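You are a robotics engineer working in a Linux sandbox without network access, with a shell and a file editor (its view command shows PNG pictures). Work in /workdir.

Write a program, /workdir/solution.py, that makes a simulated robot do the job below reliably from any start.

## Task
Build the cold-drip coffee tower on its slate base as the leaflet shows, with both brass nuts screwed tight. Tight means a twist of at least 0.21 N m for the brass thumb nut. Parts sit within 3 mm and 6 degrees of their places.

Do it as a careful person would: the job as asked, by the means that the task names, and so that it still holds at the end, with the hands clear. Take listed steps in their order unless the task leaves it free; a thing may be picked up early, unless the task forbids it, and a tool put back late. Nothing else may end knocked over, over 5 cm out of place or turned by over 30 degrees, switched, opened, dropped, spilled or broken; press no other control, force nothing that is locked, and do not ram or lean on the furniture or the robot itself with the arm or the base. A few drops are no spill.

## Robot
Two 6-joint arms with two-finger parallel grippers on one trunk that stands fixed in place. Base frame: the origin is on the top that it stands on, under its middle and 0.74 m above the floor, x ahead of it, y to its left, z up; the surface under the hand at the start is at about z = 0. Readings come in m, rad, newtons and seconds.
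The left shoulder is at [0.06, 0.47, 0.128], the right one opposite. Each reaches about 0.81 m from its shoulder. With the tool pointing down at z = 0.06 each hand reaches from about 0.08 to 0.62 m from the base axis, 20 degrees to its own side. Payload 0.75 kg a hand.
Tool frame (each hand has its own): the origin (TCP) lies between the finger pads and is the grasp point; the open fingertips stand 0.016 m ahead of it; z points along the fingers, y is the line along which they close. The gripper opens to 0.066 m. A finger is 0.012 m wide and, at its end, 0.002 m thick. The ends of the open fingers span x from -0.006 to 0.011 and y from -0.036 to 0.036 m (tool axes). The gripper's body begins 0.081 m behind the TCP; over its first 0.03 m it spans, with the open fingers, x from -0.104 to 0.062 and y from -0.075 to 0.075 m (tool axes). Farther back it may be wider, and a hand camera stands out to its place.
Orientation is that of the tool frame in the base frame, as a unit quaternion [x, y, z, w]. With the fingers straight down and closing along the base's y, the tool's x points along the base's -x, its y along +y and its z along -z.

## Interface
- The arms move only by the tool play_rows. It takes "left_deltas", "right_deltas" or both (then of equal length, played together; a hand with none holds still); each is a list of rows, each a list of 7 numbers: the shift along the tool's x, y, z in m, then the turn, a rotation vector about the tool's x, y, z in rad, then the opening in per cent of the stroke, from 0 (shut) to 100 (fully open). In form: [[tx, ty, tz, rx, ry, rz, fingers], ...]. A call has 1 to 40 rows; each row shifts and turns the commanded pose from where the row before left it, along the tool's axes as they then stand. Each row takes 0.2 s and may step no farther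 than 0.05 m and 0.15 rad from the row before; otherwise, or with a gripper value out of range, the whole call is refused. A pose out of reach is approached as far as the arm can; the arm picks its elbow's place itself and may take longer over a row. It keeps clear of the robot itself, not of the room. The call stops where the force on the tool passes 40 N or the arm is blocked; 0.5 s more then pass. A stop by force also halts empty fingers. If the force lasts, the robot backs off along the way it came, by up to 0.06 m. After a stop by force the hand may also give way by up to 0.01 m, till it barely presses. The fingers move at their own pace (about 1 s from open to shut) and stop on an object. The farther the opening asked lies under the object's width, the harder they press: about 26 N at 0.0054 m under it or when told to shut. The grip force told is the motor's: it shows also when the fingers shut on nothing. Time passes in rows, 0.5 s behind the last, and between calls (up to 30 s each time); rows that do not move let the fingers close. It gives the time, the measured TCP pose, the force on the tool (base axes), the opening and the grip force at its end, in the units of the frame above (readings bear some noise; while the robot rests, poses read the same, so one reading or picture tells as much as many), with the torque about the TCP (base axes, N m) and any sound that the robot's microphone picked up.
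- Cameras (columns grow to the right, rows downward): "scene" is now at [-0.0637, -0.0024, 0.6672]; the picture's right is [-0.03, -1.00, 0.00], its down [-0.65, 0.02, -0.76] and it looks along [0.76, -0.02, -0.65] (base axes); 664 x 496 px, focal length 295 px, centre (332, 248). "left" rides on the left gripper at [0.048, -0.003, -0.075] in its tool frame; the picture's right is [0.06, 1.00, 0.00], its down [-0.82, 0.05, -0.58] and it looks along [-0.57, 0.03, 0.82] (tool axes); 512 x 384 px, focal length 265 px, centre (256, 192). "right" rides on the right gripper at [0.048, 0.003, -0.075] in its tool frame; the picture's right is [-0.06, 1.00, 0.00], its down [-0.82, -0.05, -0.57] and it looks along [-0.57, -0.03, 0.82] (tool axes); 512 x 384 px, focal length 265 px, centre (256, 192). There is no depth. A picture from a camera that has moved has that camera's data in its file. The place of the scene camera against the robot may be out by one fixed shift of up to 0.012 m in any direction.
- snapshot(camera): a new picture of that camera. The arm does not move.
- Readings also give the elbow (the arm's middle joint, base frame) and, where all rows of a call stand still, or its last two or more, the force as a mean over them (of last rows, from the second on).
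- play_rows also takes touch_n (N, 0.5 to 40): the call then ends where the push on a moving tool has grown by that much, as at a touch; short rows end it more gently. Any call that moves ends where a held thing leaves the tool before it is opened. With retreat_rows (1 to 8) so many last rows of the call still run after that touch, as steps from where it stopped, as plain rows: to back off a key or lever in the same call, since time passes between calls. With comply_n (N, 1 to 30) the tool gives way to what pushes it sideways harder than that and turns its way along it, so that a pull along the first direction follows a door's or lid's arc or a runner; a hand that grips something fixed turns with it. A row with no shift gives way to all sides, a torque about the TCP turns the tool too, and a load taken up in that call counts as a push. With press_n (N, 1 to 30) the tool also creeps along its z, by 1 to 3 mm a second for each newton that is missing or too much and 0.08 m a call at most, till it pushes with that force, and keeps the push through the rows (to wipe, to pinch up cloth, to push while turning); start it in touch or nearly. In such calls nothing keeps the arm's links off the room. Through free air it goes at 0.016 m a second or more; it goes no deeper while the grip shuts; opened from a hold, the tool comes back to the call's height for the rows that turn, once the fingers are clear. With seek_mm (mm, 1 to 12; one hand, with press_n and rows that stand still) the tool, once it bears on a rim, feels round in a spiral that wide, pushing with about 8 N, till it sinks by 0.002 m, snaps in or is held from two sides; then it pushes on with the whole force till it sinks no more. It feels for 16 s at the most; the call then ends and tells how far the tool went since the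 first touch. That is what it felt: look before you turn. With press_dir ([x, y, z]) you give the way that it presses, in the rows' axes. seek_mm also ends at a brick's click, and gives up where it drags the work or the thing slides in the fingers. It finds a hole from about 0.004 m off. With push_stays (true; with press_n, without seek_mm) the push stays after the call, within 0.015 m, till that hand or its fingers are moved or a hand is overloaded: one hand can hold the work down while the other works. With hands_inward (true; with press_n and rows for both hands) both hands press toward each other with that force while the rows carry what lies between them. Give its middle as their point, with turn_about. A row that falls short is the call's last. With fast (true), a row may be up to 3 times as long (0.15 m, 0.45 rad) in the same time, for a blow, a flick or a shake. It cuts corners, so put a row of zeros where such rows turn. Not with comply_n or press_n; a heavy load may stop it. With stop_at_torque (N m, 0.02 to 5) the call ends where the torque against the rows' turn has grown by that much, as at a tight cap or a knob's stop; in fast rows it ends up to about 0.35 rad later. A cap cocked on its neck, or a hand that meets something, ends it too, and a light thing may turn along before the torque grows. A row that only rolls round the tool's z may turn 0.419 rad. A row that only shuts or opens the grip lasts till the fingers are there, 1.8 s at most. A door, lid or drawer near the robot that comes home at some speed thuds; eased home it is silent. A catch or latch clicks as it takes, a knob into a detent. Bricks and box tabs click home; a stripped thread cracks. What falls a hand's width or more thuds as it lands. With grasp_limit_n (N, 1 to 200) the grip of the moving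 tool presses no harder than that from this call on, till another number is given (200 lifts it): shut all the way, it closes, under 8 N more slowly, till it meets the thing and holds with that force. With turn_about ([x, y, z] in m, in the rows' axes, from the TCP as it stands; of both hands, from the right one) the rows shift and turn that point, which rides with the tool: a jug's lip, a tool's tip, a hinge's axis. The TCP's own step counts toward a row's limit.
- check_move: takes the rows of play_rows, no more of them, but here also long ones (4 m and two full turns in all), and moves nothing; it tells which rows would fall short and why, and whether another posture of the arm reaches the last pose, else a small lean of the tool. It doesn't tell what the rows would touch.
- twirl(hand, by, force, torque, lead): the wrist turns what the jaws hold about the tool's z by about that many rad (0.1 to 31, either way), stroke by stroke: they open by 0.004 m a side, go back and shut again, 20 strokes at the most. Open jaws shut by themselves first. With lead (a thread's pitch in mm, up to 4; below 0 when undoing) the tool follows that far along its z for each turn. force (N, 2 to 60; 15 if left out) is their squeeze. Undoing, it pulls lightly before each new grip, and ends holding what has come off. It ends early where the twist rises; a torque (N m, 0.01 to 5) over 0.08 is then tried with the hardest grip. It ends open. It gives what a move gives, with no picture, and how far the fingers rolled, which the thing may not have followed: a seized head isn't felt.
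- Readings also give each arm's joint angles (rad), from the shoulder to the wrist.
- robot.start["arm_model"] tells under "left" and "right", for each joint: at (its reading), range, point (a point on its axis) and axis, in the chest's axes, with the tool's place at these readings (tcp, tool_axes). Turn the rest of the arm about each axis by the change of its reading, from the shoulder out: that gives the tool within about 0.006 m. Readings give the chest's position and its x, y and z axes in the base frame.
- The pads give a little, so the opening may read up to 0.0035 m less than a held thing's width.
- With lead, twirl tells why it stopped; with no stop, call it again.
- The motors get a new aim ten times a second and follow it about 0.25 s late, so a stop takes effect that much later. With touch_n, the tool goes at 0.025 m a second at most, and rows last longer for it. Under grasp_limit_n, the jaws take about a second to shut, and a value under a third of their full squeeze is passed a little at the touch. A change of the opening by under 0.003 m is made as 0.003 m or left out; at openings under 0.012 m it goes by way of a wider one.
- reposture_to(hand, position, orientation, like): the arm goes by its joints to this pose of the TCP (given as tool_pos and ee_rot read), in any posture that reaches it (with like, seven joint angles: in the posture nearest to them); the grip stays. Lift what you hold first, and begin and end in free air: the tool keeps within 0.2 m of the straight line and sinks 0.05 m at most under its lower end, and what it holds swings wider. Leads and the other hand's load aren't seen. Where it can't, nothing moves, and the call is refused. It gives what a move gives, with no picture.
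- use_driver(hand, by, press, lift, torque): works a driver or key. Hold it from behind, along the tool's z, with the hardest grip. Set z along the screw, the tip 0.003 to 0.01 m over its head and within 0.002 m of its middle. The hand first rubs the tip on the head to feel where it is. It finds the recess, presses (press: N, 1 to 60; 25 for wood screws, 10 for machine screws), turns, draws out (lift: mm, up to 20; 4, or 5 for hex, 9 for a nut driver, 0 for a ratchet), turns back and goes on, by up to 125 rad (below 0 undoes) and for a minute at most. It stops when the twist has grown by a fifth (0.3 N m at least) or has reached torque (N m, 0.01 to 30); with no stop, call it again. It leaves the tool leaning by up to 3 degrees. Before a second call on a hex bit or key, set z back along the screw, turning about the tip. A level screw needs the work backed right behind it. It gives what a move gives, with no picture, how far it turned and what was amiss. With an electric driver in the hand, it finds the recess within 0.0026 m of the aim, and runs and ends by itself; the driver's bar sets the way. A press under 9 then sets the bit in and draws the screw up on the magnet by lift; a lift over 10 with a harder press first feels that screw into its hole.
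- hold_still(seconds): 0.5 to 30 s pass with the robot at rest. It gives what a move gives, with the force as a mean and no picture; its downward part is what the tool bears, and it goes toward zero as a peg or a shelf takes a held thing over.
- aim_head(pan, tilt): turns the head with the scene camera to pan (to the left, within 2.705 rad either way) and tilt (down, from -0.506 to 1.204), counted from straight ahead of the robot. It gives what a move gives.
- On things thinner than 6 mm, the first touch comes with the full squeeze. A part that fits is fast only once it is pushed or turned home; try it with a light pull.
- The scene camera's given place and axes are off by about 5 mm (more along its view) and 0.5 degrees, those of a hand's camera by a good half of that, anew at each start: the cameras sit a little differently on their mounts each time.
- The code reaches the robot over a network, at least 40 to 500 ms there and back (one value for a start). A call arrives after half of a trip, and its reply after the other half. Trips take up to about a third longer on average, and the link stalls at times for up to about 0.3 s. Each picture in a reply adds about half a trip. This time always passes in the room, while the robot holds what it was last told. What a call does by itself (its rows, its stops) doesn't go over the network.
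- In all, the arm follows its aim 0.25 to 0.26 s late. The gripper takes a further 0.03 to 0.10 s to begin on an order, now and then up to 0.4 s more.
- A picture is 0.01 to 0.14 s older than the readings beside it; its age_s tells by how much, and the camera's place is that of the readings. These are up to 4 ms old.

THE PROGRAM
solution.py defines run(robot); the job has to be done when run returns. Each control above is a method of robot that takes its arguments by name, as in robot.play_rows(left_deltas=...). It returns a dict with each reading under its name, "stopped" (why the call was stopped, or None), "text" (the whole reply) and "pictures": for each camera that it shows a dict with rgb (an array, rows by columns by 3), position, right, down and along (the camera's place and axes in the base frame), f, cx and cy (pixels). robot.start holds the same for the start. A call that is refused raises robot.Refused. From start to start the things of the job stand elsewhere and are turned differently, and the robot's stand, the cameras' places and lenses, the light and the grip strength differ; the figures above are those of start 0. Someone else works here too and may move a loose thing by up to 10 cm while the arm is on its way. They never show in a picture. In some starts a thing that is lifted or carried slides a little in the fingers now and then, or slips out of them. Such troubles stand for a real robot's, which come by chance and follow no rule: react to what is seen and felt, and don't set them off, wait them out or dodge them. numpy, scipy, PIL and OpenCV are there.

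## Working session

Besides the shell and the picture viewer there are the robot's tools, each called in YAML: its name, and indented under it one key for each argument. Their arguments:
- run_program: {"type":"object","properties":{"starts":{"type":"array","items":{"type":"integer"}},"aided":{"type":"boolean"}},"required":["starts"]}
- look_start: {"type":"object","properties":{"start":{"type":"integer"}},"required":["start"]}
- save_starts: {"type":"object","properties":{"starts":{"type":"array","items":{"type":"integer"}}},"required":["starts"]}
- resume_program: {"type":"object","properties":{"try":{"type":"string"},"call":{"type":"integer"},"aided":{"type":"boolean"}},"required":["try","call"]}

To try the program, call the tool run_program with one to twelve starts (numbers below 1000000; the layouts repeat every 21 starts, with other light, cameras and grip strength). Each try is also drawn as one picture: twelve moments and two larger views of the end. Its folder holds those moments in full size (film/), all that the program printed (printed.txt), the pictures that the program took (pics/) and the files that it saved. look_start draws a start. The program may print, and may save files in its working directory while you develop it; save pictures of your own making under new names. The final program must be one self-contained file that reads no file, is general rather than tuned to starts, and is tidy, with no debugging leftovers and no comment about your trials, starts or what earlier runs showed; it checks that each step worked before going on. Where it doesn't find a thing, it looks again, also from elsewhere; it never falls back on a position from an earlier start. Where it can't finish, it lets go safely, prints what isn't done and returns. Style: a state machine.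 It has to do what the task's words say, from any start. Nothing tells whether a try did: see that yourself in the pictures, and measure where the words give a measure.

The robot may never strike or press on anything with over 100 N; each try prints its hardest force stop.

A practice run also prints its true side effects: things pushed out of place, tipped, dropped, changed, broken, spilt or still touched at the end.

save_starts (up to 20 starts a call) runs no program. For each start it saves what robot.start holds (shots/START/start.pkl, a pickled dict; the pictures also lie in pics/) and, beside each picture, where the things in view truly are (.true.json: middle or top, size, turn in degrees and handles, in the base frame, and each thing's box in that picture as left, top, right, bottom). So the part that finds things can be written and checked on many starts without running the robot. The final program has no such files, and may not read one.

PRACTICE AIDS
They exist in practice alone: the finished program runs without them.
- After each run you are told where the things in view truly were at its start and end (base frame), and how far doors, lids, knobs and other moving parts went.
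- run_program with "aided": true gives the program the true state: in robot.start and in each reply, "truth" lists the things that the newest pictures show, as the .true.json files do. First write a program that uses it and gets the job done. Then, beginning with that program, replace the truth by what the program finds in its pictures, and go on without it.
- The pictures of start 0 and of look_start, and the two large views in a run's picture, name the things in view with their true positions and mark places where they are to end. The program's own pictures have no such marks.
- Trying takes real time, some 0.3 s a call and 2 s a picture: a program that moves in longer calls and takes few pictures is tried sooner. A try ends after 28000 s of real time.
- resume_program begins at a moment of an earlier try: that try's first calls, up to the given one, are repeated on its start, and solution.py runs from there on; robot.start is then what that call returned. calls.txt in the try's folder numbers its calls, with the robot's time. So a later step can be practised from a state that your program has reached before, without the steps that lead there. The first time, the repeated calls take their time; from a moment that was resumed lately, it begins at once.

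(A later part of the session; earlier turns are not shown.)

```bash
cd /workdir && cat src/20_solids.py src/25_things.py src/27_kinds.py
```

```text
# ---------------------------------------------------------------- solids
# Every piece knows its signed distance (for hiding and clearance) and its edges (for fitting).

class Section:
    """Signed distance to a closed polygon, looked up in a fine grid."""
    CELL, MARGIN = 0.25 * MM, 6 * MM

    def __init__(self, polygon):
        self.low = polygon.min(0) - self.MARGIN
        self.high = polygon.max(0) + self.MARGIN
        cols, rows = np.ceil((self.high - self.low) / self.CELL).astype(int) + 1
        mask = np.zeros((rows, cols), np.uint8)
        corners = np.round((polygon - self.low) / self.CELL * 16).astype(np.int32)
        cv2.fillPoly(mask, [corners], 1, shift=4)
        outside = cv2.distanceTransform(1 - mask, cv2.DIST_L2, cv2.DIST_MASK_PRECISE)
        inside = cv2.distanceTransform(mask, cv2.DIST_L2, cv2.DIST_MASK_PRECISE)
        self.grid = (outside - inside + mask) * self.CELL

    def distance(self, u, v):
        cu, cv = np.clip(u, self.low[0], self.high[0]), np.clip(v, self.low[1], self.high[1])
        cols = ((cu - self.low[0]) / self.CELL + 0.5).astype(int)
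        rows = ((cv - self.low[1]) / self.CELL + 0.5).astype(int)
        near = self.grid[rows, cols]
        beyond = np.hypot(u - cu, v - cv)
        return np.where(beyond > 0, np.hypot(near, beyond + self.MARGIN / 2), near)


def edge_samples(starts, ends, normals_a, normals_b, spacing=3 * MM):
    """Rows of [point, direction, one face's normal, the other's, length] along straight edges."""
    lengths = np.linalg.norm(ends - starts, axis=1)
    counts = np.where(lengths > 1e-6, np.ceil(lengths / spacing), 0).astype(int)
    edge = np.repeat(np.arange(len(counts)), counts)
    share = (np.arange(len(edge)) - np.repeat(np.cumsum(counts) - counts, counts) + 0.5) / counts[edge]
    points = starts[edge] + (ends - starts)[edge] * share[:, None]
    return np.column_stack([points, unit(ends - starts)[edge], normals_a[edge], normals_b[edge],
                            lengths[edge] / counts[edge]])


def loft_edges(rings, spacing=3 * MM):
    """Edges of the skin over closed anticlockwise rings, from the bottom face to the top face."""
    ahead = np.roll(rings, -1, axis=1)
    faces = unit(np.cross(ahead[1:] - rings[:-1], rings[1:] - ahead[:-1]))
    cap = np.zeros_like(faces[:1]) + UP
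    skin = np.concatenate([-cap, faces, cap])
    around = (rings, ahead, skin[:-1], skin[1:])
    upward = (rings[:-1], rings[1:], faces, np.roll(faces, 1, axis=1))
    return np.vstack([edge_samples(*(a.reshape(-1, 3) for a in group), spacing) for group in (around, upward)])


def circle(radius, centre=(0, 0), corners=48):
    angles = np.arange(corners) * 2 * np.pi / corners
    return np.column_stack([np.cos(angles), np.sin(angles)]) * radius + centre


def rectangle(half_x, half_y, centre=(0, 0)):
    return np.array([[-1, -1], [1, -1], [1, 1], [-1, 1]]) * (half_x, half_y) + np.array(centre, float)


def at_height(outline, z):
    return np.column_stack([outline, np.full(len(outline), z)])


class Turned:
    """A round piece; its profile (radius, height in mm) runs from the bottom face to the top face."""

    def __init__(self, profile, centre=(0, 0)):
        self.profile = np.array(profile, float) * MM
        self.centre = np.array(centre, float) * MM
        self.section = Section(np.vstack([self.profile, self.profile[::-1] * (-1, 1)]))
        self.rings = np.array([at_height(circle(r, self.centre), z) for r, z in self.profile])
        self.edges = loft_edges(self.rings)

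    def distance(self, points):
        radius = np.hypot(points[:, 0] - self.centre[0], points[:, 1] - self.centre[1])
        return self.section.distance(radius, points[:, 2])


class Slab:
    """An anticlockwise outline drawn out between two heights (mm)."""

    def __init__(self, outline, bottom, top):
        outline = np.array(outline, float) * MM
        self.middle, self.half = (top + bottom) / 2 * MM, (top - bottom) / 2 * MM
        self.section = Section(outline)
        self.rings = np.array([at_height(outline, bottom * MM), at_height(outline, top * MM)])
        self.edges = loft_edges(self.rings)

    def distance(self, points):
        across = self.section.distance(points[:, 0], points[:, 1])
        along = np.abs(points[:, 2] - self.middle) - self.half
        return np.hypot(np.maximum(across, 0), np.maximum(along, 0)) + np.minimum(np.maximum(across, along), 0)


class Block:
    """The convex hull of some corners (mm). Of its edges only the given lines are fitted."""

    def __init__(self, corners, lines=()):
        corners = np.array(corners, float) * MM
        self.planes = np.unique(ConvexHull(corners).equations.round(5), axis=0)
        self.rings = corners[None]
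        starts, ends = np.reshape(lines, (-1, 2, 3)).transpose(1, 0, 2) * MM
        self.edges = edge_samples(starts, ends, starts * 0 + UP, starts * 0 - UP, 1.5 * MM)

    def distance(self, points):
        return (points @ self.planes[:, :3].T + self.planes[:, 3]).max(1)


def box(low, high):
    return Block([(x, y, z) for x in (low[0], high[0]) for y in (low[1], high[1]) for z in (low[2], high[2])])


class Solid:
    """Pieces put together, less the holes cut into them."""
    CREASE = np.cos(42 * DEG)

    def __init__(self, pieces, holes=(), halo=0.5 * MM):
        self.pieces, self.holes, self.halo = pieces, holes, halo
        self.corners = np.vstack([piece.rings.reshape(-1, 3) for piece in pieces])
        self.centre = (self.corners.min(0) + self.corners.max(0)) / 2
        self.radius = np.linalg.norm(self.corners - self.centre, axis=1).max()
        edges = np.vstack([piece.edges for piece in pieces] + [self.hole_edges(hole) for hole in holes])
        self.edges = edges[np.abs(self.distance(edges[:, :3])) < 0.5 * MM]
        self.creased = (self.edges[:, 6:9] * self.edges[:, 9:12]).sum(1) < self.CREASE

    @staticmethod
    def hole_edges(hole):
        edges = hole.edges.copy()
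        for normal in (edges[:, 6:9], edges[:, 9:12]):
            normal[:, :2] *= -1
        return edges

    def distance(self, points):
        near = np.min([piece.distance(points) for piece in self.pieces], axis=0)
        for hole in self.holes:
            near = np.maximum(near, -hole.distance(points))
        return near

    def standing(self, spot, axes):
        """Its pose with these axes, its middle over a spot and its lowest point on the table."""
        middle = axes @ self.centre
        return frame((spot[0] - middle[0], spot[1] - middle[1], -(self.corners @ axes[2]).min()), axes)

    @cached_property
    def hull(self):
        return Block(self.corners / MM)

    @cache
    def skin(self, spacing):
        """Points all over the surface, about that far apart."""
        low, high = self.corners.min(0) - spacing / 2, self.corners.max(0) + spacing / 2
        counts = np.ceil((high - low) / spacing).astype(int) + 1
        points = np.stack(np.meshgrid(*map(np.linspace, low, high, counts)), -1).reshape(-1, 3)
        points = points[np.abs(self.distance(points) - 0.4 * spacing) < 0.6 * spacing]
        for _ in range(4):
            slope = [self.distance(points + nudge) - self.distance(points - nudge) for nudge in np.eye(3) * 0.5 * MM]
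            points = points - unit(np.transpose(slope)) * self.distance(points)[:, None]
        return points

    def outline(self, eye):
        """The edge samples that would show from a point, and which of them border on what lies behind."""
        sight = eye - self.edges[:, :3]
        front_a = (sight * self.edges[:, 6:9]).sum(1) > 0
        front_b = (sight * self.edges[:, 9:12]).sum(1) > 0
        shows = (front_a != front_b) | (self.creased & front_a)
        return self.edges[shows], (front_a != front_b)[shows]

    def hides(self, points, eye, margin=-0.3 * MM):
        """Which points have this solid between them and the eye."""
        length = np.linalg.norm(eye - points, axis=1)
        rays = (eye - points) / length[:, None]
        nearest = ((self.centre - points) * rays).sum(1)
        chord = (self.radius + margin) ** 2 - ((self.centre - points) ** 2).sum(1) + nearest ** 2
        half = np.sqrt(np.maximum(chord, 0))
        along, end = np.maximum(nearest - half, 1.2 * MM), np.minimum(nearest + half, length - 12 * MM)
        hidden = np.zeros(len(points), bool)
        live = np.flatnonzero(along < end)
        while len(live):
            gap = self.distance(points[live] + rays[live] * along[live, None]) - margin
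            hidden[live] = gap < 0
            along[live] += np.maximum(gap, 1.5 * MM)
            live = live[(gap >= 0) & (along[live] < end[live])]
        return hidden


# ---------------------------------------------------------------- the hand and the things (mm)

def finger(side):
    """One finger in the tool's frame with the jaws shut."""
    near_tip, far_tip, outer_tip = (8.3, 0, 15.8), (-1.5, 0, 15.9), (8.3, 1.55, 15.8)
    far_inner, near_outer = (-18.2, 4.67, -30), (15.3, 18, -20)
    corners = [near_tip, far_tip, outer_tip, (-1.5, 1.55, 15.9), far_inner, near_outer, (-14.4, 18, -20),
               (19, 5, -38), (19, 24, -38), (-26.9, 7, -55), (-26.9, 24, -55), (19, 7, -55), (19, 24, -55)]
    lines = [(near_tip, far_tip), (far_tip, far_inner), (outer_tip, near_outer)]
    flip = np.array([1, side, 1])
    return Solid([Block(corners * flip, lines * flip), box(*(((-22, 7, -75), (25, 25, -36)) * flip))], halo=1.2 * MM)


def shelf(boss, middle, ends):
    cap, neck = np.linspace(-np.pi / 2, np.pi / 2, 17), np.arcsin(16 / boss)
    bulge = np.linspace(neck, np.pi - neck, 19)
    half = np.vstack([np.column_stack([POST_X + 16 * np.cos(cap), 16 * np.sin(cap)]),
                      np.column_stack([np.cos(bulge), np.sin(bulge)]) * boss])
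    holes = [Turned([(r, 0.3), (r, 9.7)], (x, 0)) for x, r in ((0, middle), (-POST_X, ends), (POST_X, ends))]
    return Solid([Slab(np.vstack([half, -half]), 0.3, 9.7)], holes)


def ring_seat(x, y, outer, top):
    return Turned([(outer - 4, 8), (outer, 8), (outer, top), (outer - 4, top), (outer - 4, 8)], (x, y))


def turned(*profile):
    return Solid([Turned(profile)])


FINGERS = {side: finger(side) for side in (1, -1)}
GRIPPER = Solid([box((-25, -72, -100), (25, 72, -71)), box((-26, -26, -222), (26, 26, -100)),
                 box((-104, -23, -134), (-26, 23, -90)), box((38, -13, -92), (62, 13, -72))])

FOREARM_HULL = Solid([box((-42, -42, -40), (42, 42, 330))])

POST_X = 65.0
BASE = Solid([Slab(rectangle(94.8, 59.7), 1.7, 26.3)],
             [Turned([(28.7, 21), (28.7, 26.3)])]
             + [Slab(rectangle(7.4, 7.4, (x, 0)), 6, 26.3) for x in (-POST_X, POST_X)])
FRAME_BOARD = Solid([Slab(rectangle(139.6, 129.5), 0, 7.8)]
                    + [box((x - half, y - 4, 7.8), (x + half, y + 4, 15.6))
                       for half, x, y in ((72.5, 52, 42), (72.5, 52, -42), (40, -81, -5), (40, -81, -65))])
GLASS_BOARD = Solid([Slab(rectangle(139.6, 129.5), 0, 8)]
                    + [ring_seat(*seat) for seat in
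                       ((-98, -5, 22, 28), (0, -5, 25.1, 40.8), (98, -5, 16.9, 37), (0, 85, 28.7, 40.7),
                        (98, 85, 14.1, 21.2), (-98, -90, 21.3, 16), (98, -90, 22, 14.6))])
LEAFLET = Solid([Block([(x, y, z) for x in (-210, 210) for y, z in ((-97, 0), (97, 0), (97, 2), (46, 265), (-97, 4))],
                       [((-210, y, z), (210, y, z)) for y, z in ((46, 265), (97, 2), (-97, 4))]
                       + [((x, *a), (x, *b)) for x in (-210, 210) for a, b in (((97, 2), (-60, 2)), ((46, 265), (-97, 4)))])])

POST = Solid([Slab(rectangle(6.9, 6.9), -18, 0), Slab(rectangle(9.95, 9.95), 0, 99.8),
              Turned([(7.4, 99.8), (7.4, 179.8), (3.6, 179.8), (3.6, 202), (2, 204)])])
WIDE_SHELF = shelf(33, 25.2, 8.6)
NARROW_SHELF = shelf(23, 13.2, 5)
CARAFE = turned((25.9, 0), (27.9, 2), (27.9, 41), (26.2, 48.5), (22.4, 56.4), (22.4, 62.7), (19.3, 62.7), (19.3, 4))
FUNNEL = turned((8, 0), (17, 12), (17, 17.3), (26.1, 17.3), (26.1, 29.6), (22, 29.6), (1.8, 8))
BEAKER = turned((20, 0), (23.5, 5.5), (23.5, 33), (28.8, 33), (28.8, 45.5), (21.7, 45.5), (21.7, 4))
SIEVE = turned((16.8, 0), (20.2, 5.1), (20.2, 30.7), (24.8, 30.7), (24.8, 39.7), (17.8, 39.7), (17.8, 4))
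SPREADER = turned((14.4, 0), (16.5, 2.7), (16.5, 7.5), (21.9, 7.5), (21.9, 10), (7.4, 11.3), (7.4, 24))
NUT = turned((4.5, 13), (4.5, 0), (7.6, 0), (7.6, 6), (13.9, 6), (13.9, 16.9), (1, 18.7))
DRIPPER = turned((1.8, 0), (3.3, 10.5), (9.3, 12.6), (12.1, 18), (12.1, 28.3), (17.7, 28.3), (17.7, 43.9),
                 (10.8, 43.9), (10.8, 30))
GLOBE = turned((7.3, 0), (9, 2.1), (9, 11.8), (20.3, 14.9), (27, 25.2), (27.7, 34.2), (27.7, 43.1), (26.4, 51.8),
               (21.3, 61), (21.3, 68), (18.5, 68), (18.5, 20))
STOPPER = turned((15, 0), (17.5, 3), (17.5, 7), (21.9, 7), (21.9, 10), (7.4, 11.7), (7.4, 24.3))


# ---------------------------------------------------------------- kinds of parts and how to hold them

PAD = np.array([3.0, 0.0, 8.0]) * MM


@dataclass(eq=False)
class Hold:
    local: np.ndarray  # the tool in the part's frame
    width: float
    cost: float = 0.0


def holds(x, low, high, width, leans, cost=0.0, blind=0.0):
    """Holds across a band between two heights (mm), with the fingertips kept above the lower one.

    It costs blind more where the camera is on the low side and cannot look down on the part.
    """
    found = []
    for lean in np.array(leans) * DEG:
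        height = max((low + high) / 2, low + 2 + 8 * np.cos(lean) + 5.3 * abs(np.sin(lean)))
        awkward = (max(0, abs(lean) - 35 * DEG) / (45 * DEG)) ** 2
        found += [Hold(frame((x * MM, 0, height * MM), tool_axes(0, lean, roll)) @ frame(-PAD), width * MM,
                       cost + awkward + extra) for roll, extra in ((0, blind), (np.pi, 0))]
    return found


def round_holds(low, high, width, cost=0.0):
    return holds(0, low, high, width, (0, 12, 24, 33, 42, 50, 57, 65, 75, 90, 105, 120, 135, 150), cost, 1.2)


NUT_OPENING = 40 * MM
# The nut is turned from deeper between the pads, where the jaws can slip round it without losing it.
NUT_HOLDS = [Hold(shifted(hold.local, (6 * MM * hold.local[0, 2], 0, 0)), hold.width)
             for hold in holds(0, 3, 19, 27.8, (42, 50, 57, 64))]


@dataclass(eq=False)
class Kind:
    name: str
    solid: Solid
    colours: str
    holds: list = ()
    sink: float = 0.0  # how far it goes down into or over what takes it
    folds: int = 24  # in how many turns about its z it looks the same; 24 stands for round

    @property
    def round(self):
        return self.folds == 24

    @property
    def rest(self):
        return rot_y(np.pi / 2) if self.name == "post" else np.eye(3)

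    @property
    def turns(self):
        return [frame(axes=rot_z(k * 2 * np.pi / self.folds)) for k in range(self.folds)]


KINDS = {kind.name: kind for kind in (
    Kind("base", BASE, "slate", folds=2),
    Kind("frame board", FRAME_BOARD, "birch", folds=1),
    Kind("glassware board", GLASS_BOARD, "birch", folds=1),
    Kind("leaflet", LEAFLET, "china", folds=1),
    Kind("post", POST, "cherry", holds(0, 70, 90, 19.6, (58, 66, 75, 85, 95, 110), blind=4), 19 * MM, 4),
    Kind("wide shelf", WIDE_SHELF, "cherry", holds(-60, -4, 10, 32, (25, 35, 45, 55))
         + holds(43, -0.5, 10, 32, (10, 20, 30), 0.5), 104 * MM, 2),
    Kind("narrow shelf", NARROW_SHELF, "cherry", holds(-58, -4, 10, 32, (10, 25, 35, 45, 55), 0.3)
         + holds(-35, -0.5, 10, 32, (0, 12, 25, 35, 45)), 24 * MM, 2),
    Kind("carafe", CARAFE, "amber", round_holds(22, 41, 55.8) + round_holds(53, 63, 45.5, 1.5), 6 * MM),
    Kind("funnel", FUNNEL, "china", round_holds(15, 29.6, 52.2), 18 * MM),
    Kind("beaker", BEAKER, "glass", round_holds(33, 45.5, 57.6), 33 * MM),
    Kind("sieve", SIEVE, "steel black china", round_holds(30.7, 39.7, 49.6), 31 * MM),
    Kind("spreader", SPREADER, "black", round_holds(11.5, 24, 14.8) + round_holds(1, 16, 43.8, 3), 8 * MM),
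    Kind("nut", NUT, "brass", round_holds(3, 19, 27.8), 14 * MM),
    Kind("dripper", DRIPPER, "brass", round_holds(29, 43.9, 35.4), 29 * MM),
    Kind("globe", GLOBE, "blue", round_holds(28, 46, 55.4), 12 * MM),
    Kind("stopper", STOPPER, "cherry", round_holds(11.7, 24.3, 14.8) + round_holds(1, 16, 43.8, 3), 7 * MM))}
```

```bash
cd /workdir && cat src/30_fitting.py src/35_scene.py
```

```text
# ---------------------------------------------------------------- edges in pictures

# Colours as log(red / green), log(blue / green) and log(green): their means and standard deviations.
PALETTE = {"table": ((0.25, -0.28, 4.82), (0.07, 0.08, 0.28)), "birch": ((0.13, -0.21, 5.05), (0.05, 0.07, 0.25)),
           "shade": ((0.2, -0.3, 4.1), (0.08, 0.12, 0.5)), "slate": ((0.03, -0.03, 4.6), (0.05, 0.06, 0.35)),
           "cherry": ((0.45, -0.24, 4.55), (0.09, 0.07, 0.35)), "amber": ((0.38, -0.57, 4.56), (0.08, 0.11, 0.22)),
           "china": ((0.03, -0.07, 5.32), (0.045, 0.055, 0.13)), "glass": ((-0.01, -0.08, 5.0), (0.05, 0.06, 0.18)),
           "steel": ((0.07, -0.09, 4.5), (0.06, 0.08, 0.5)), "black": ((0.06, -0.05, 4.1), (0.06, 0.07, 0.4)),
           "brass": ((0.32, -0.7, 4.4), (0.12, 0.2, 0.55)), "blue": ((-0.2, 0.12, 4.7), (0.09, 0.08, 0.22))}


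class View:
    """One picture, prepared for finding edges. Solids are given to it in the camera's frame."""
    TONES = np.array([[0.33, 0.34, 0.33], [1.3, -1.3, 0], [0.55, 0.55, -1.1]], np.float32)
    CLEAR_EDGE = 0.025

    def __init__(self, picture, camera):
        self.rgb, self.camera, self.screens = picture["rgb"], camera, []
        self.focal = picture["f"]
        self.centre = np.array([picture["cx"], picture["cy"]]) - 0.5
        self.size = np.array(self.rgb.shape[1::-1])
        smooth = cv2.GaussianBlur(self.rgb.astype(np.float32), (0, 0), 0.7)
        self.light = cv2.GaussianBlur(smooth.mean(2), (0, 0), 4) + 25
        self.slopes = [cv2.Sobel(smooth @ self.TONES.T, cv2.CV_32F, dx, 1 - dx, scale=1 / 8) for dx in (1, 0)]

    def project(self, points):
        return points[..., :2] / np.maximum(points[..., 2:], 1e-3) * self.focal + self.centre

    def ray(self, pixels):
        flat = (np.asarray(pixels, float) - self.centre) / self.focal
        return unit(np.concatenate([flat, np.ones_like(flat[..., :1])], axis=-1))

    def contains(self, points, border=3):
        pixels = self.project(points)
        return (points[:, 2] > 0.015) & (pixels > border).all(1) & (pixels < self.size - 1 - border).all(1)

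    @staticmethod
    def squareness(gx, gy, nx, ny, strictness=0.7):
        across = np.sqrt(np.square(gx * nx + gy * ny).sum(2))
        along = np.sqrt(np.square(gx * ny - gy * nx).sum(2))
        return np.maximum(across - strictness * along, 0)

    def edge_strength(self, pixels, normals):
        """How clearly an edge runs square to the normals at these pixels (samples by places)."""
        grid = pixels.astype(np.float32)
        gx, gy = (cv2.remap(slope, grid, None, cv2.INTER_LINEAR) for slope in self.slopes)
        nx, ny = (normals[:, k, None, None].astype(np.float32) for k in (0, 1))
        light = cv2.remap(self.light, grid, None, cv2.INTER_LINEAR, borderMode=cv2.BORDER_REPLICATE)
        return self.squareness(gx, gy, nx, ny) / light.mean(1, keepdims=True)

    @cached_property
    def tints(self):
        """For each pixel, how likely each colour of the palette is beside the likeliest."""
        red, green, blue = np.log(cv2.GaussianBlur(self.rgb.astype(np.float32), (0, 0), 0.7) + 10).transpose(2, 0, 1)
        shades = np.dstack([red - green, blue - green, green])
        odds = np.dstack([(1 + np.square((shades - mean) / doubt).sum(2) / 8) ** -5.5 / np.prod(doubt)
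                          for mean, doubt in np.float32(list(PALETTE.values()))])
        return cv2.GaussianBlur(odds / np.maximum(odds.max(2, keepdims=True), 1), (0, 0), 1.5)

    def tint_at(self, points, colours):
        cols, rows = np.round(self.project(points)).astype(int).T
        return self.tints[rows, cols][:, [name in colours.split() for name in PALETTE]].max(1)

    @cached_property
    def edge_maps(self):
        """For eight directions of the normal, how clear an edge lies near each pixel."""
        maps = []
        for angle in np.arange(8, dtype=np.float32) * np.float32(np.pi / 8):
            strength = np.square(self.squareness(*self.slopes, np.cos(angle), np.sin(angle), 1.8) / self.light)
            clear = strength / (cv2.dilate(strength, np.ones((3, 3))) + self.CLEAR_EDGE ** 2)
            maps.append((cv2.GaussianBlur(cv2.dilate(clear, np.ones((3, 3))), (0, 0), 0.9) * 255).astype(np.uint8))
        return np.pad(maps, ((0, 0), (SLIDE_LIMIT, SLIDE_LIMIT), (SLIDE_LIMIT, SLIDE_LIMIT)))

    def best_slide(self, pixels, normals, lengths, reach):
        """The shift, up to reach pixels, that lays most of these edge samples on edges, and that share."""
        reach = int(min(reach, SLIDE_LIMIT))
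        corners = np.round(np.clip(pixels, 0, self.size - 1)).astype(int) + SLIDE_LIMIT - reach
        side = 2 * reach + 1
        scores = np.zeros((side, side), np.float32)
        for (col, row), direction, length in zip(corners, eighths(normals), lengths.astype(np.float32)):
            scores += self.edge_maps[direction, row:row + side, col:col + side] * length
        span = np.square(np.arange(-reach, reach + 1) / reach)
        scores = (scores + 1) * (1 - 0.05 * np.add.outer(span, span))
        row, col = np.unravel_index(scores.argmax(), scores.shape)
        return np.array([col, row]) - reach, scores[row, col] / 255 / (lengths.sum() + 10)


SLIDE_LIMIT = 48


def eighths(normals):
    return np.round(np.arctan2(normals[:, 1], normals[:, 0]) / (np.pi / 8)).astype(int) % 8


def unhidden(points, screens):
    """Indices of the points (camera's frame) that none of the screens (solid, pose) stands before."""
    keep = np.arange(len(points))
    for solid, pose in screens:
        back = inverse(pose)
        keep = keep[~solid.hides(carry(back, points[keep]), back[:3, 3], solid.halo)]
    return keep


class Trace:
    """The edges of a solid that show in a view."""

    def __init__(self, view, solid, pose, screens=()):
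        self.view = view
        eye = inverse(pose)[:3, 3]
        edges, border = solid.outline(eye)
        points = carry(pose, edges[:, :3])
        keep = np.flatnonzero(view.contains(points))
        keep = keep[~solid.hides(edges[keep, :3], eye)]
        keep = keep[unhidden(points[keep], screens)]
        self.edges, self.border = edges[keep], border[keep]
        self.place(pose)

    def place(self, pose):
        self.points = carry(pose, self.edges[:, :3])
        self.pixels = self.view.project(self.points)
        reach = self.edges[:, 3:6] @ pose[:3, :3].T * self.edges[:, 12:]
        run = self.view.project(self.points + reach) - self.pixels
        self.lengths = np.minimum(np.linalg.norm(run, axis=1), 8) * np.where(self.border, 1, 0.6)
        self.normals = unit(run)[:, ::-1] * (1, -1)

    def peaks(self, reach):
        """Offsets and weights of the edges found along each sample's normal."""
        steps = np.arange(-reach - 1, reach + 2, dtype=float)
        if not len(self.edges):
            return np.zeros((0, len(steps) - 2)), np.zeros((0, len(steps) - 2))
        places = self.pixels[:, None] + self.normals[:, None] * steps[:, None]
        strength = self.view.edge_strength(places, self.normals)
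        before, here, after = strength[:, :-2], strength[:, 1:-1], strength[:, 2:]
        peak = (here > before) & (here >= after)
        offsets = steps[1:-1] + np.where(peak, 0.5 * (after - before) / (2 * here - before - after + 1e-9), 0)
        return offsets, peak * here ** 2 / (here ** 2 + View.CLEAR_EDGE ** 2)

    def met_at(self, shifts):
        """For each shift in the camera's frame, about how much of the traced length then lies on edges."""
        ways = eighths(self.normals)
        every = np.bincount(ways, minlength=8) // 14 + 1
        some = np.concatenate([np.flatnonzero(ways == way)[::every[way]] for way in range(8)])
        pixels = self.view.project(np.float32(self.points[some]) + np.float32(shifts[:, None]))
        cols, rows = (np.clip(pixels, -1, self.view.size) + SLIDE_LIMIT + 0.5).astype(int).transpose(2, 0, 1)
        return self.view.edge_maps[ways[some], rows, cols] @ (self.lengths * every[ways])[some] / 255

    def gearing(self):
        """Pixels along the normal for each unit of shift and turn in the camera's frame."""
        depth = self.points[:, 2:]
        push = np.column_stack([self.normals, -(self.normals * self.points[:, :2] / depth).sum(1)])
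        push *= self.view.focal / depth
        return np.hstack([push, np.cross(self.points, push)])

    @property
    def length(self):
        return float(self.lengths.sum())

    @cached_property
    def support(self):
        """The share of the traced length that has an edge on it."""
        offsets, weights = self.peaks(2)
        found = (weights * np.exp(-0.5 * (offsets / 1.1) ** 2)).max(1, initial=0)
        return float(found @ self.lengths / (self.length + 5))


# ---------------------------------------------------------------- the scene: a Kalman filter over a tree of frames

def spread(shift, tilt):
    """Standard deviations of six unknowns from millimetres and degrees (one value or three each)."""
    return np.r_[np.ones(3) * shift * MM, np.ones(3) * tilt * DEG]


def adjoint(axes, origin):
    """Takes a shift and a turn about origin, given in these axes, to a twist about the outer origin."""
    matrix = np.zeros((6, 6))
    matrix[:3, :3] = matrix[3:, 3:] = axes
    matrix[:3, 3:] = np.cross(origin, axes.T).T
    return matrix


class Body:
    """A frame that hangs on a parent. With a slot, six unknowns shift and turn it in the parent's axes."""

    def __init__(self, parent=None, local=None, solid=None):
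        self.parent, self.solid, self.slot = parent, solid, None
        self.local = np.eye(4) if local is None else local

    @property
    def outer(self):
        return np.eye(4) if self.parent is None else self.parent.pose

    @property
    def pose(self):
        return self.outer @ self.local

    @property
    def centre(self):
        return carry(self.pose, self.solid.centre)

    def lineage(self):
        return [self] + (self.parent.lineage() if self.parent else [])

    def twists(self):
        return adjoint(self.outer[:3, :3], self.pose[:3, 3])

    def correct(self, step):
        self.local = nudged(self.local, step)


class Linkage(Body):
    """An arm's joints. Its unknowns (local) are what the true angles have over the read ones."""

    def __init__(self, parent):
        super().__init__(parent, np.zeros(6))
        self.angles = np.zeros(6)

    def frames(self, angles):
        outer = self.outer
        return [outer @ link for link in link_frames(angles + self.local)]

    @property
    def pose(self):
        return self.frames(self.angles)[-1]

    def twists(self):
        return joint_twists(self.frames(self.angles))

    def correct(self, step):
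        self.local = self.local + step


class Scene:
    """All bodies with unknowns and their joint covariance; pictures pull them into place."""
    SHARP = 0.7

    def __init__(self):
        self.bodies = []
        self.covariance = np.zeros((0, 0))

    def add(self, body, doubt):
        body.slot = np.arange(6) + len(self.covariance)
        self.bodies.append(body)
        self.covariance = np.pad(self.covariance, (0, 6))
        self.loosen(body, doubt)
        return body

    def loosen(self, body, doubt):
        self.covariance[body.slot, body.slot] += np.square(doubt)

    def put(self, body, parent, pose, doubt):
        """Hangs a body on a parent at this pose and forgets what was known about it."""
        body.parent = parent
        body.local = inverse(body.outer) @ pose
        self.covariance[body.slot] = 0
        self.covariance[:, body.slot] = 0
        self.loosen(body, doubt)

    def memory(self):
        return [(body.parent, body.local) for body in self.bodies], self.covariance.copy()

    def recall(self, memory):
        for body, (parent, local) in zip(self.bodies, memory[0]):
            body.parent, body.local = parent, local
        self.covariance = memory[1].copy()

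    @staticmethod
    def traces(views, bodies, others=()):
        """For each view and body, the edges that show past the view's screens and all the other bodies."""
        poses = {body: body.pose for body in (*bodies, *others)}
        found = {}
        for view in views:
            back = inverse(view.camera.pose)
            placed = {body: back @ pose for body, pose in poses.items()}
            centres = np.array([carry(pose, body.solid.centre) for body, pose in placed.items()])
            ranges, radii = np.linalg.norm(centres, axis=1), np.array([body.solid.radius for body in placed])
            widths = np.where(radii < ranges, np.arcsin(np.minimum(radii / ranges, 1)), np.pi)
            for k, body in enumerate(bodies):
                apart = np.arccos(np.clip(unit(centres) @ unit(centres[k]), -1, 1))
                before = (apart < widths + widths[k]) & (ranges - radii < ranges[k] + radii[k])
                screens = [(other.solid, pose) for (other, pose), near in zip(placed.items(), before)
                           if near and other is not body]
                found[view, body] = Trace(view, body.solid, placed[body], view.screens + screens)
        return found

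    def gearing(self, traces):
        """The unknowns that move the traces, and the pixels that each moves each sample by."""
        chains = {(view, body): [(link, 1) for link in body.lineage()] + [(link, -1) for link in view.camera.lineage()]
                  for view, body in traces}
        used = {link for chain in chains.values() for link, _ in chain}
        twists = {link: link.twists() for link in self.bodies if link in used}
        backs = {view: inverse(view.camera.pose) for view in {view for view, _ in traces}}
        rows = []
        for (view, body), trace in traces.items():
            motion = np.zeros((6, len(self.covariance)))
            for link, sign in chains[view, body]:
                if link in twists:
                    motion[:, link.slot] += sign * twists[link]
            rows.append(trace.gearing() @ (adjoint(backs[view][:3, :3], backs[view][:3, 3]) @ motion))
        active = np.concatenate([link.slot for link in twists])
        return active, np.vstack(rows)[:, active]

    def correct(self, step):
        for body in self.bodies:
            if step[body.slot].any():
                body.correct(step[body.slot])

    def fit(self, views, bodies, others=(), slide=0, rolls=(0,), reaches=(7, 4, 2)):
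        """Lays the bodies' edges on the pictures' and returns the traces.

        With slide, each picture is first searched that many pixels round, at these rolls.
        """
        total = np.zeros(len(self.covariance))
        for reach in (0,) * bool(slide) + tuple(reaches):
            traces = self.traces(views, bodies, others)
            active, gearing = self.gearing(traces)
            prior = self.covariance[np.ix_(active, active)]
            lengths = np.concatenate([trace.lengths for trace in traces.values()])
            if reach:
                offsets, weights = map(np.vstack, zip(*(trace.peaks(reach + 2) for trace in traces.values())))
                doubt = np.sqrt(((gearing @ prior) * gearing).sum(1).clip(0) + self.SHARP ** 2)
                blurs = [np.minimum(doubt, blur) for blur in np.geomspace(reach / 2, max(reach / 5, self.SHARP), 5)]
            else:
                offsets, weights, blurs = self.slid(views, traces, slide, rolls)[:, None], 1.0, [lengths * 0 + 3]
            change = np.zeros(len(active))
            for blur in blurs:
                miss = (offsets - (gearing @ change)[:, None]) / blur[:, None] * bool(reach)
                belief = weights * np.exp(-0.5 * miss ** 2)
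                sure = belief.sum(1)
                targets = (belief * offsets).sum(1) / (sure + 1e-9) + gearing @ total[active]
                weighted = gearing.T * (sure / (sure + 0.2) * lengths / 10 / blur ** 2)
                information = weighted @ gearing
                system = np.eye(len(active)) + information @ prior
                pull = np.linalg.solve(system, weighted @ targets)
                change = prior @ pull - total[active]
            step = self.covariance[:, active] @ pull - total
            self.correct(step)
            total += step
        gained = self.covariance[:, active] @ np.linalg.solve(system, information) @ self.covariance[active]
        self.covariance -= (gained + gained.T) / 2
        for (view, body), trace in traces.items():
            trace.place(inverse(view.camera.pose) @ body.pose)
        return traces

    @staticmethod
    def slid(views, traces, reach, rolls):
        """Each sample's move along its normal under the best roll and shift of its whole picture."""
        moves = []
        for view in views:
            own = [trace for (seen_in, _), trace in traces.items() if seen_in is view]
            pixels, normals = np.vstack([t.pixels for t in own]), np.vstack([t.normals for t in own])
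            lengths = np.concatenate([t.lengths for t in own])
            middle = lengths @ pixels / (lengths.sum() + 1e-9)
            options = []
            for roll in rolls:
                spin = rot_z(roll * DEG)[:2, :2]
                rolled = (pixels - middle) @ spin + middle
                shift, score = view.best_slide(rolled, normals @ spin, lengths, reach)
                options.append((score, ((rolled + shift - pixels) * normals).sum(1)))
            moves.append(max(options, key=lambda option: option[0])[1])
        return np.concatenate(moves)
```

```bash
cd /workdir && cat src/38_finding.py src/40_arm.py
```

```text
# ---------------------------------------------------------------- finding things

def lattice(*ranges):
    return np.stack(np.meshgrid(*ranges, indexing="ij"), -1).reshape(-1, len(ranges))


def directions(count):
    """Turns that point z evenly all round, the first straight up and the last straight down."""
    return [rot_z(2.4 * k) @ rot_y(np.arccos(up)) for k, up in enumerate(np.linspace(1, -1, count))]


class Thing(Body):
    def __init__(self, kind, pose=None):
        super().__init__(None, pose, kind.solid)
        self.kind = kind

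    def covers(self, point):
        return self.solid.hull.distance(carry(inverse(self.pose), [point]))[0] < 2 * MM

    def overlaps(self, other):
        return self.covers(other.centre) or other.covers(self.centre)


def best(pairs, count=1):
    return sorted(pairs, key=lambda pair: -pair[0])[:count]


def support(traces):
    return sum(trace.support * trace.length for trace in traces) / (sum(trace.length for trace in traces) + 20)


class Search:
    """Finds things in views whose cameras are known: colour proposes spots and edges settle the pose."""
    CELL = 5 * MM
    XS, YS = np.arange(0.1, 0.8, CELL), np.arange(-0.66, 0.66, CELL)
    SURE = 0.52

    def __init__(self, views, known):
        self.views, self.known = views, list(known)
        self.backs = {view: inverse(view.camera.pose) for view in views}
        self.layers = {}

    def screens(self, view):
        return view.screens + [(body.solid, self.backs[view] @ body.pose) for body in self.known]

    def sights(self, view, points):
        """The indices of the points that show in a view, and these points in its camera's frame."""
        points = carry(self.backs[view], points)
        seen = np.flatnonzero(view.contains(points))
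        seen = seen[unhidden(points[seen], self.screens(view))]
        return seen, points[seen]

    def layer(self, height, colours):
        """A map of how well the views agree on these colours at that height."""
        grid = lattice(self.XS, self.YS, [height])
        if height not in self.layers:
            self.layers[height] = {view: self.sights(view, grid) for view in self.views}
        votes, counts = np.zeros((2, len(grid)), np.float32)
        for view, (seen, points) in self.layers[height].items():
            votes[seen] += np.sqrt(view.tint_at(points, colours))
            counts[seen] += 1
        return np.square(votes / (counts + 0.6)).reshape(len(self.XS), -1)

    def footprint(self, kind, yaw):
        """A filter that is positive on a level cut through the part and negative in a band round it."""
        solid, half = kind.solid, int(kind.solid.radius / self.CELL) + 4
        span = np.arange(-half, half + 1) * self.CELL
        cut = lattice(span, span, [0]) @ rot_z(yaw) @ kind.rest + solid.centre
        outside = (solid.hull if kind.round else solid).distance(cut).reshape(len(span), -1)
        inner = np.clip(0.5 - outside / self.CELL, 0, 1).astype(np.float32)
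        band = cv2.dilate(inner, np.ones((5, 5))) - inner
        return inner / inner.sum() - band / band.sum()

    def spots(self, kind):
        """The places (centre, yaw) on the table where the kind's colour stands out in its shape, the clearest first."""
        heights = np.arange(12, 73, 12) * MM
        yaws = [0.0] if kind.round else np.arange(0, np.pi, 3 * DEG)
        filters = [self.footprint(kind, yaw) for yaw in yaws]
        layers = [self.layer(height, kind.colours) for height in heights]
        scores = np.array([[cv2.filter2D(layer, -1, shape) for shape in filters] for layer in layers])
        scores *= np.minimum(cv2.GaussianBlur(self.layer(heights[0], "table birch"), (0, 0), 8) / 0.3, 1)
        while scores.max() > 0.04:
            level, turned_by, x, y = np.unravel_index(scores.argmax(), scores.shape)
            yield np.array([self.XS[x], self.YS[y], heights[level]]), yaws[turned_by]
            taken = np.zeros(scores.shape[2:], np.uint8)
            taken[x, y] = 1
            scores *= taken + cv2.dilate(taken, (filters[turned_by] != 0).astype(np.uint8)) == 0

    def footing(self, thing):
        """Near 1 if the thing stands on something, and less if it floats, sinks in or is upside down."""
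        points = carry(thing.pose, thing.solid.skin(6 * MM))
        gaps = [other.solid.distance(carry(inverse(other.pose), points)).min() for other in self.known
                if norm(other.centre - thing.centre) < other.solid.radius + thing.solid.radius]
        return 0.55 + 0.05 * thing.pose[2, 2] + 0.4 * np.exp(-(min([points[:, 2].min(), *gaps]) / (7 * MM)) ** 2)

    def fill(self, thing):
        """How much of what shows of the thing has its colour."""
        tints, skin = [], thing.solid.skin(6 * MM)
        for view in self.views:
            front = skin[~thing.solid.hides(skin, inverse(self.backs[view] @ thing.pose)[:3, 3])]
            tints += list(view.tint_at(self.sights(view, carry(thing.pose, front))[1], thing.kind.colours))
        return sum(tints) / (len(tints) + 5)

    def best_offset(self, views, kind, pose, offsets):
        """The share of edges that is met at the best of these offsets from a pose, and the thing there."""
        met, length = np.zeros(len(offsets)), 30.0
        for view, screens in views.items():
            trace = Trace(view, kind.solid, self.backs[view] @ pose, screens)
            met += trace.met_at(offsets @ self.backs[view][:3, :3].T)
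            length += trace.length
        return met.max() / length, Thing(kind, shifted(pose, offsets[met.argmax()]))

    def refined(self, thing):
        kind, scene = thing.kind, Scene()
        doubt = spread(3, 10 if kind.round else 3) if kind.holds else spread((4, 4, 0), (0, 0, 2))
        middle = scene.add(Body(None, thing.pose @ frame(kind.solid.centre)), doubt)
        body = Body(middle, frame(-kind.solid.centre), kind.solid)
        return support(scene.fit(self.views, [body], self.known, reaches=(5, 3, 2)).values()), Thing(kind, body.pose)

    def settle(self, kind, centre, attitudes, offsets):
        """The merit and the thing for the pose near a centre that the views bear out best."""
        views = {}
        rim = centre + np.array(directions(30))[:, :, 2] * kind.solid.radius * 0.8
        for view in sorted(self.views, key=lambda view: norm(carry(self.backs[view], centre))):
            points = carry(self.backs[view], rim)
            points = points[view.contains(points)]
            screens = [screen for screen in self.screens(view) if len(unhidden(points, [screen])) < len(points)]
            if len(unhidden(points, screens)) > 6 and len(views) < 4:
                views[view] = screens
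        tries = [self.best_offset(views, kind, kind.solid.standing(centre, axes), offsets) for axes in attitudes]
        if not kind.holds:
            return best([self.refined(thing) for _, thing in best(tries, 4)])[0]
        likely = best([(share * self.footing(thing), thing) for share, thing in best(tries[1:-1], 30)], 5)
        found = [self.refined(thing) for _, thing in [tries[0], tries[-1], *likely]]
        for share, thing in found: thing.why=(share,self.footing(thing),self.fill(thing))
        return best([(share * self.footing(thing) * self.fill(thing) ** 0.3, thing) for share, thing in found])[0]

    def candidates(self, kind, taken):
        """Pairs of merit and thing at the spots that lie in none of the taken things."""
        for centre, yaw in self.spots(kind):
            if any(thing.covers(centre) for thing in taken):
                continue
            if kind.round:
                attitudes, offsets = directions(100), lattice(range(-18, 19, 3), range(-18, 19, 3), range(0, 9, 4))
            else:
                attitudes = [rot_z(yaw + more * DEG + flip) @ kind.rest for more in range(-10, 11) for flip in (0, np.pi)]
                offsets = lattice(range(-60, 61, 3), range(-15, 16, 3), range(0, 17, 4)) @ rot_z(yaw).T
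            yield self.settle(kind, centre, attitudes, offsets * MM)

    def parts(self, kinds):
        """The best pairs of merit and thing for these kinds, no two in one place."""
        found, sure, chosen = [], [], []
        for kind in sorted(set(kinds), key=lambda kind: -kind.solid.radius):
            for merit, thing in islice(self.candidates(kind, sure), 6):
                found.append((merit, thing))
                if merit > self.SURE:
                    sure.append(thing)
                if sum(thing.kind is kind for thing in sure) == kinds.count(kind):
                    break
        self.found=found
        lacking = list(kinds)
        for merit, thing in sorted(found, key=lambda pair: -pair[0] * min(pair[1].solid.radius, 28 * MM) ** 0.4):
            if thing.kind in lacking and not any(thing.overlaps(other) for _, other in chosen):
                lacking.remove(thing.kind)
                chosen.append((merit, thing))
        return chosen

    def sweep(self, kind):
        """The support and the thing for one of the big things that lie flat, by its edges alone."""
        xs, ys, yaws = GROUNDS[kind.name]
        offsets = lattice(np.arange(*xs, self.CELL), np.arange(*ys, self.CELL), [kind.solid.centre[2]])
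        attitudes = [rot_z(yaw * DEG) for yaw in np.arange(*yaws, 0.4 / kind.solid.radius)]
        return self.settle(kind, offsets.mean(0), attitudes, offsets - offsets.mean(0))


# Where the big things are looked for: ranges of x, y and yaw in degrees.
GROUNDS = {"leaflet": ((0.1, 0.3), (-0.22, 0.22), (55, 125)), "base": ((0.33, 0.69), (-0.26, 0.26), (0, 180)),
           "frame board": ((0.33, 0.67), (-0.58, -0.1), (50, 130)),
           "glassware board": ((0.33, 0.67), (0.1, 0.58), (50, 130))}


# ---------------------------------------------------------------- one arm

class Setback(Exception):
    """A step did not go as planned."""


def camera_pose(picture):
    left, _, right = np.linalg.svd(np.column_stack([picture["right"], picture["down"], picture["along"]]))
    return frame(picture["position"], left @ right)


class Arm:
    """Moves one hand in true coordinates. The scene learns how these differ from the readings.

    Friction leaves each joint short of its aim, so the aim leads by that much in the way the joint moves.
    Every row also trembles a little, which eases the friction: many short rows land best.
    """
    DRAG = np.array([2.5, 14.0, 8.0, 3.5, 3.5, 3.5]) / 1000
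    TREMBLE = spread(0.5, 0.12)
    EASE = np.array([4.0, 0.6, 4.0, 8.0, 8.0, 8.0]) / 1000

    def __init__(self, robot, side, scene):
        self.robot, self.side, self.scene = robot, side, scene
        self.shoulder = scene.add(Body(None, frame(SHOULDERS[side])), spread(5, (0.4, 0.4, 0)))
        self.joints = scene.add(Linkage(self.shoulder), np.array([1.0, 0.6, 0.6, 3.5, 2.5, 3.5]) * DEG)
        self.tool = scene.add(Body(self.joints, solid=GRIPPER), spread(0, 0))
        self.fingers = {side: Body(self.tool, solid=solid) for side, solid in FINGERS.items()}
        self.read(robot.start)
        mount = inverse(self.pose) @ camera_pose(robot.start["pictures"][side])
        self.camera = scene.add(Body(self.tool, mount), spread(2.5, 0.25))
        self.grasp = scene.add(Body(self.tool, frame(PAD)), spread(0, 0))
        self.load = None
        self.aim = self.goal = self.angles
        self.aim_doubt = 2.0
        self.opening = FULL_OPEN

    def read(self, reply):
        self.reply = reply
        angles = np.delete(reply[self.side + "_joint angles"], 2) * JOINT_SIGNS[self.side]
        frames = link_frames(angles)
        point = frames[-1][:3, 3]
        gearing = jacobian(frames, point)[:3]
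        miss = reply[self.side + "_tool_pos"] - SHOULDERS[self.side] - point
        self.joints.angles = angles + gearing.T @ np.linalg.solve(gearing @ gearing.T + 0.01 * np.eye(3), miss)
        self.width = reply[self.side + "_gripper_width"]
        for side, body in self.fingers.items():
            body.local = frame((0, side * self.width / 2, 0))

    @property
    def angles(self):
        return self.joints.angles

    @property
    def pose(self):
        return self.tool.pose

    def limbs(self):
        return [self.tool, *self.fingers.values(), Body(None, self.joints.frames(self.angles)[2], FOREARM_HULL)]

    def solve(self, pose, spare=-0.03):
        """The joint readings that go with a true tool pose, or None without that much room to the limits."""
        angles = joint_angles(inverse(self.shoulder.local) @ pose @ inverse(self.tool.local))
        if angles is None:
            return None
        angles = angles - self.joints.local
        return angles if (angles > JOINT_LOW + spare).all() and (angles < JOINT_HIGH - spare).all() else None

    def straight(self, start, end, step):
        """Joint readings along a straight line, without its start; None where it leaves the arm's reach."""
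        change = step_between(start, end)
        count = max(1, int(np.ceil(max(norm(change[:3]), 0.2 * norm(change[3:])) / step)))
        path = [self.solve(nudged(start, change * (k + 1) / count)) for k in range(count)]
        return None if any(angles is None for angles in path) else path

    def play(self, rows, **options):
        """Plays rows and tells whether they all ran."""
        for first in range(0, len(rows), 40):
            self.read(self.robot.play_rows(**{self.side + "_deltas": rows[first:first + 40]}, **options))
            if self.reply["stopped"] or "out of reach" in self.reply["text"]:
                return False
        return True

    def rows_between(self, start, end):
        before, after = link_frames(start)[-1], link_frames(end)[-1]
        change = inverse(before) @ after
        shift, spin = change[:3, 3], turn_vector(change[:3, :3])
        if norm(shift) > 0.048 or norm(spin) > 0.145:
            middle = (start + end) / 2
            return self.rows_between(start, middle) + self.rows_between(middle, end)
        return [[*map(float, shift), *map(float, spin), float(100 * self.opening / FULL_OPEN)]]

    def command(self, aims, **options):
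        """Takes the aim through these joint angles, lets the arm come to rest and tells whether it got through."""
        aims = [self.aim, *aims, aims[-1]]
        done = self.play([row for pair in zip(aims, aims[1:]) for row in self.rows_between(*pair)], **options)
        self.aim = aims[-1] if done else self.angles
        return done

    def lead(self, angles, change):
        frames = link_frames(angles)
        tremble = np.linalg.norm(np.linalg.pinv(jacobian(frames, frames[-1][:3, 3])) * self.TREMBLE, axis=1)
        return np.sign(change) * np.maximum(0, self.DRAG - 0.42 * tremble * np.log1p(tremble / (np.abs(change) + 1e-9)))

    def follow(self, path, free=True, **options):
        """Goes through joint readings, a row each, and slows down at the end."""
        path = [self.angles, *path]
        while stride(path[-2], path[-1]) > 3 * MM:
            path.insert(-1, (path[-2] + path[-1]) / 2)
        self.goal = path[-1]
        self.aim_doubt = min(2.0, self.aim_doubt + 0.1 + stride(self.angles, self.goal) / (70 * MM))
        done = self.command([end + self.lead(end, end - start) for start, end in zip(path, path[1:])], **options)
        if done and free:
            self.learn()
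        return done

    def learn(self):
        """Puts a share of the last move's miss down to the aim lying elsewhere than thought."""
        self.aim_doubt /= 1 + self.aim_doubt
        self.aim = self.aim + self.aim_doubt * (self.angles - self.goal)

    def glide(self, pose, step=8 * MM, **options):
        path = self.straight(self.pose, pose, step)
        if path is None:
            raise Setback("a straight move leaves the arm's reach")
        return self.follow(path, **options)

    def miss(self, pose, tip):
        """The step that would bring a point in the tool's frame to where it lies with the tool at that pose."""
        return step_between(self.pose @ frame(tip), pose @ frame(tip))

    def nudge(self, pose, tip, rows=8, **options):
        """One small move toward a pose. It spares the shoulder, which has most friction."""
        gearing = jacobian(self.joints.frames(self.angles), carry(self.pose, tip))
        eased = gearing.T * np.square(self.EASE)[:, None]
        change = eased @ np.linalg.solve(gearing @ eased + np.diag(spread(0.1, 0.15) ** 2), self.miss(pose, tip))
        return self.follow(np.linspace(self.angles, self.angles + change, rows + 1)[1:], **options)

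    def settle(self, pose, tip=(0, 0, 0), within=0.7 * MM):
        for _ in range(5):
            miss = self.miss(pose, tip)
            if norm(miss[:2]) < within and abs(miss[2]) < within + 0.6 * MM and norm(miss[3:]) < 1.2 * DEG:
                break
            self.nudge(pose, tip)

    def grip(self, opening, **options):
        """Moves the jaws, after taking any push off the arm."""
        if (np.abs(self.aim - self.angles) > self.DRAG)[1:3].any():
            self.command([self.angles])
        self.opening = min(opening, FULL_OPEN)
        self.command([self.aim] * 2, **options)

    def view(self):
        """A new picture. The hand's small stray from its calibration is unknown again."""
        reply = self.robot.snapshot(camera=self.side)
        self.scene.put(self.tool, self.joints, self.joints.pose, spread(0.35, 0.08))
        return View(reply["pictures"][self.side], self.camera)
```

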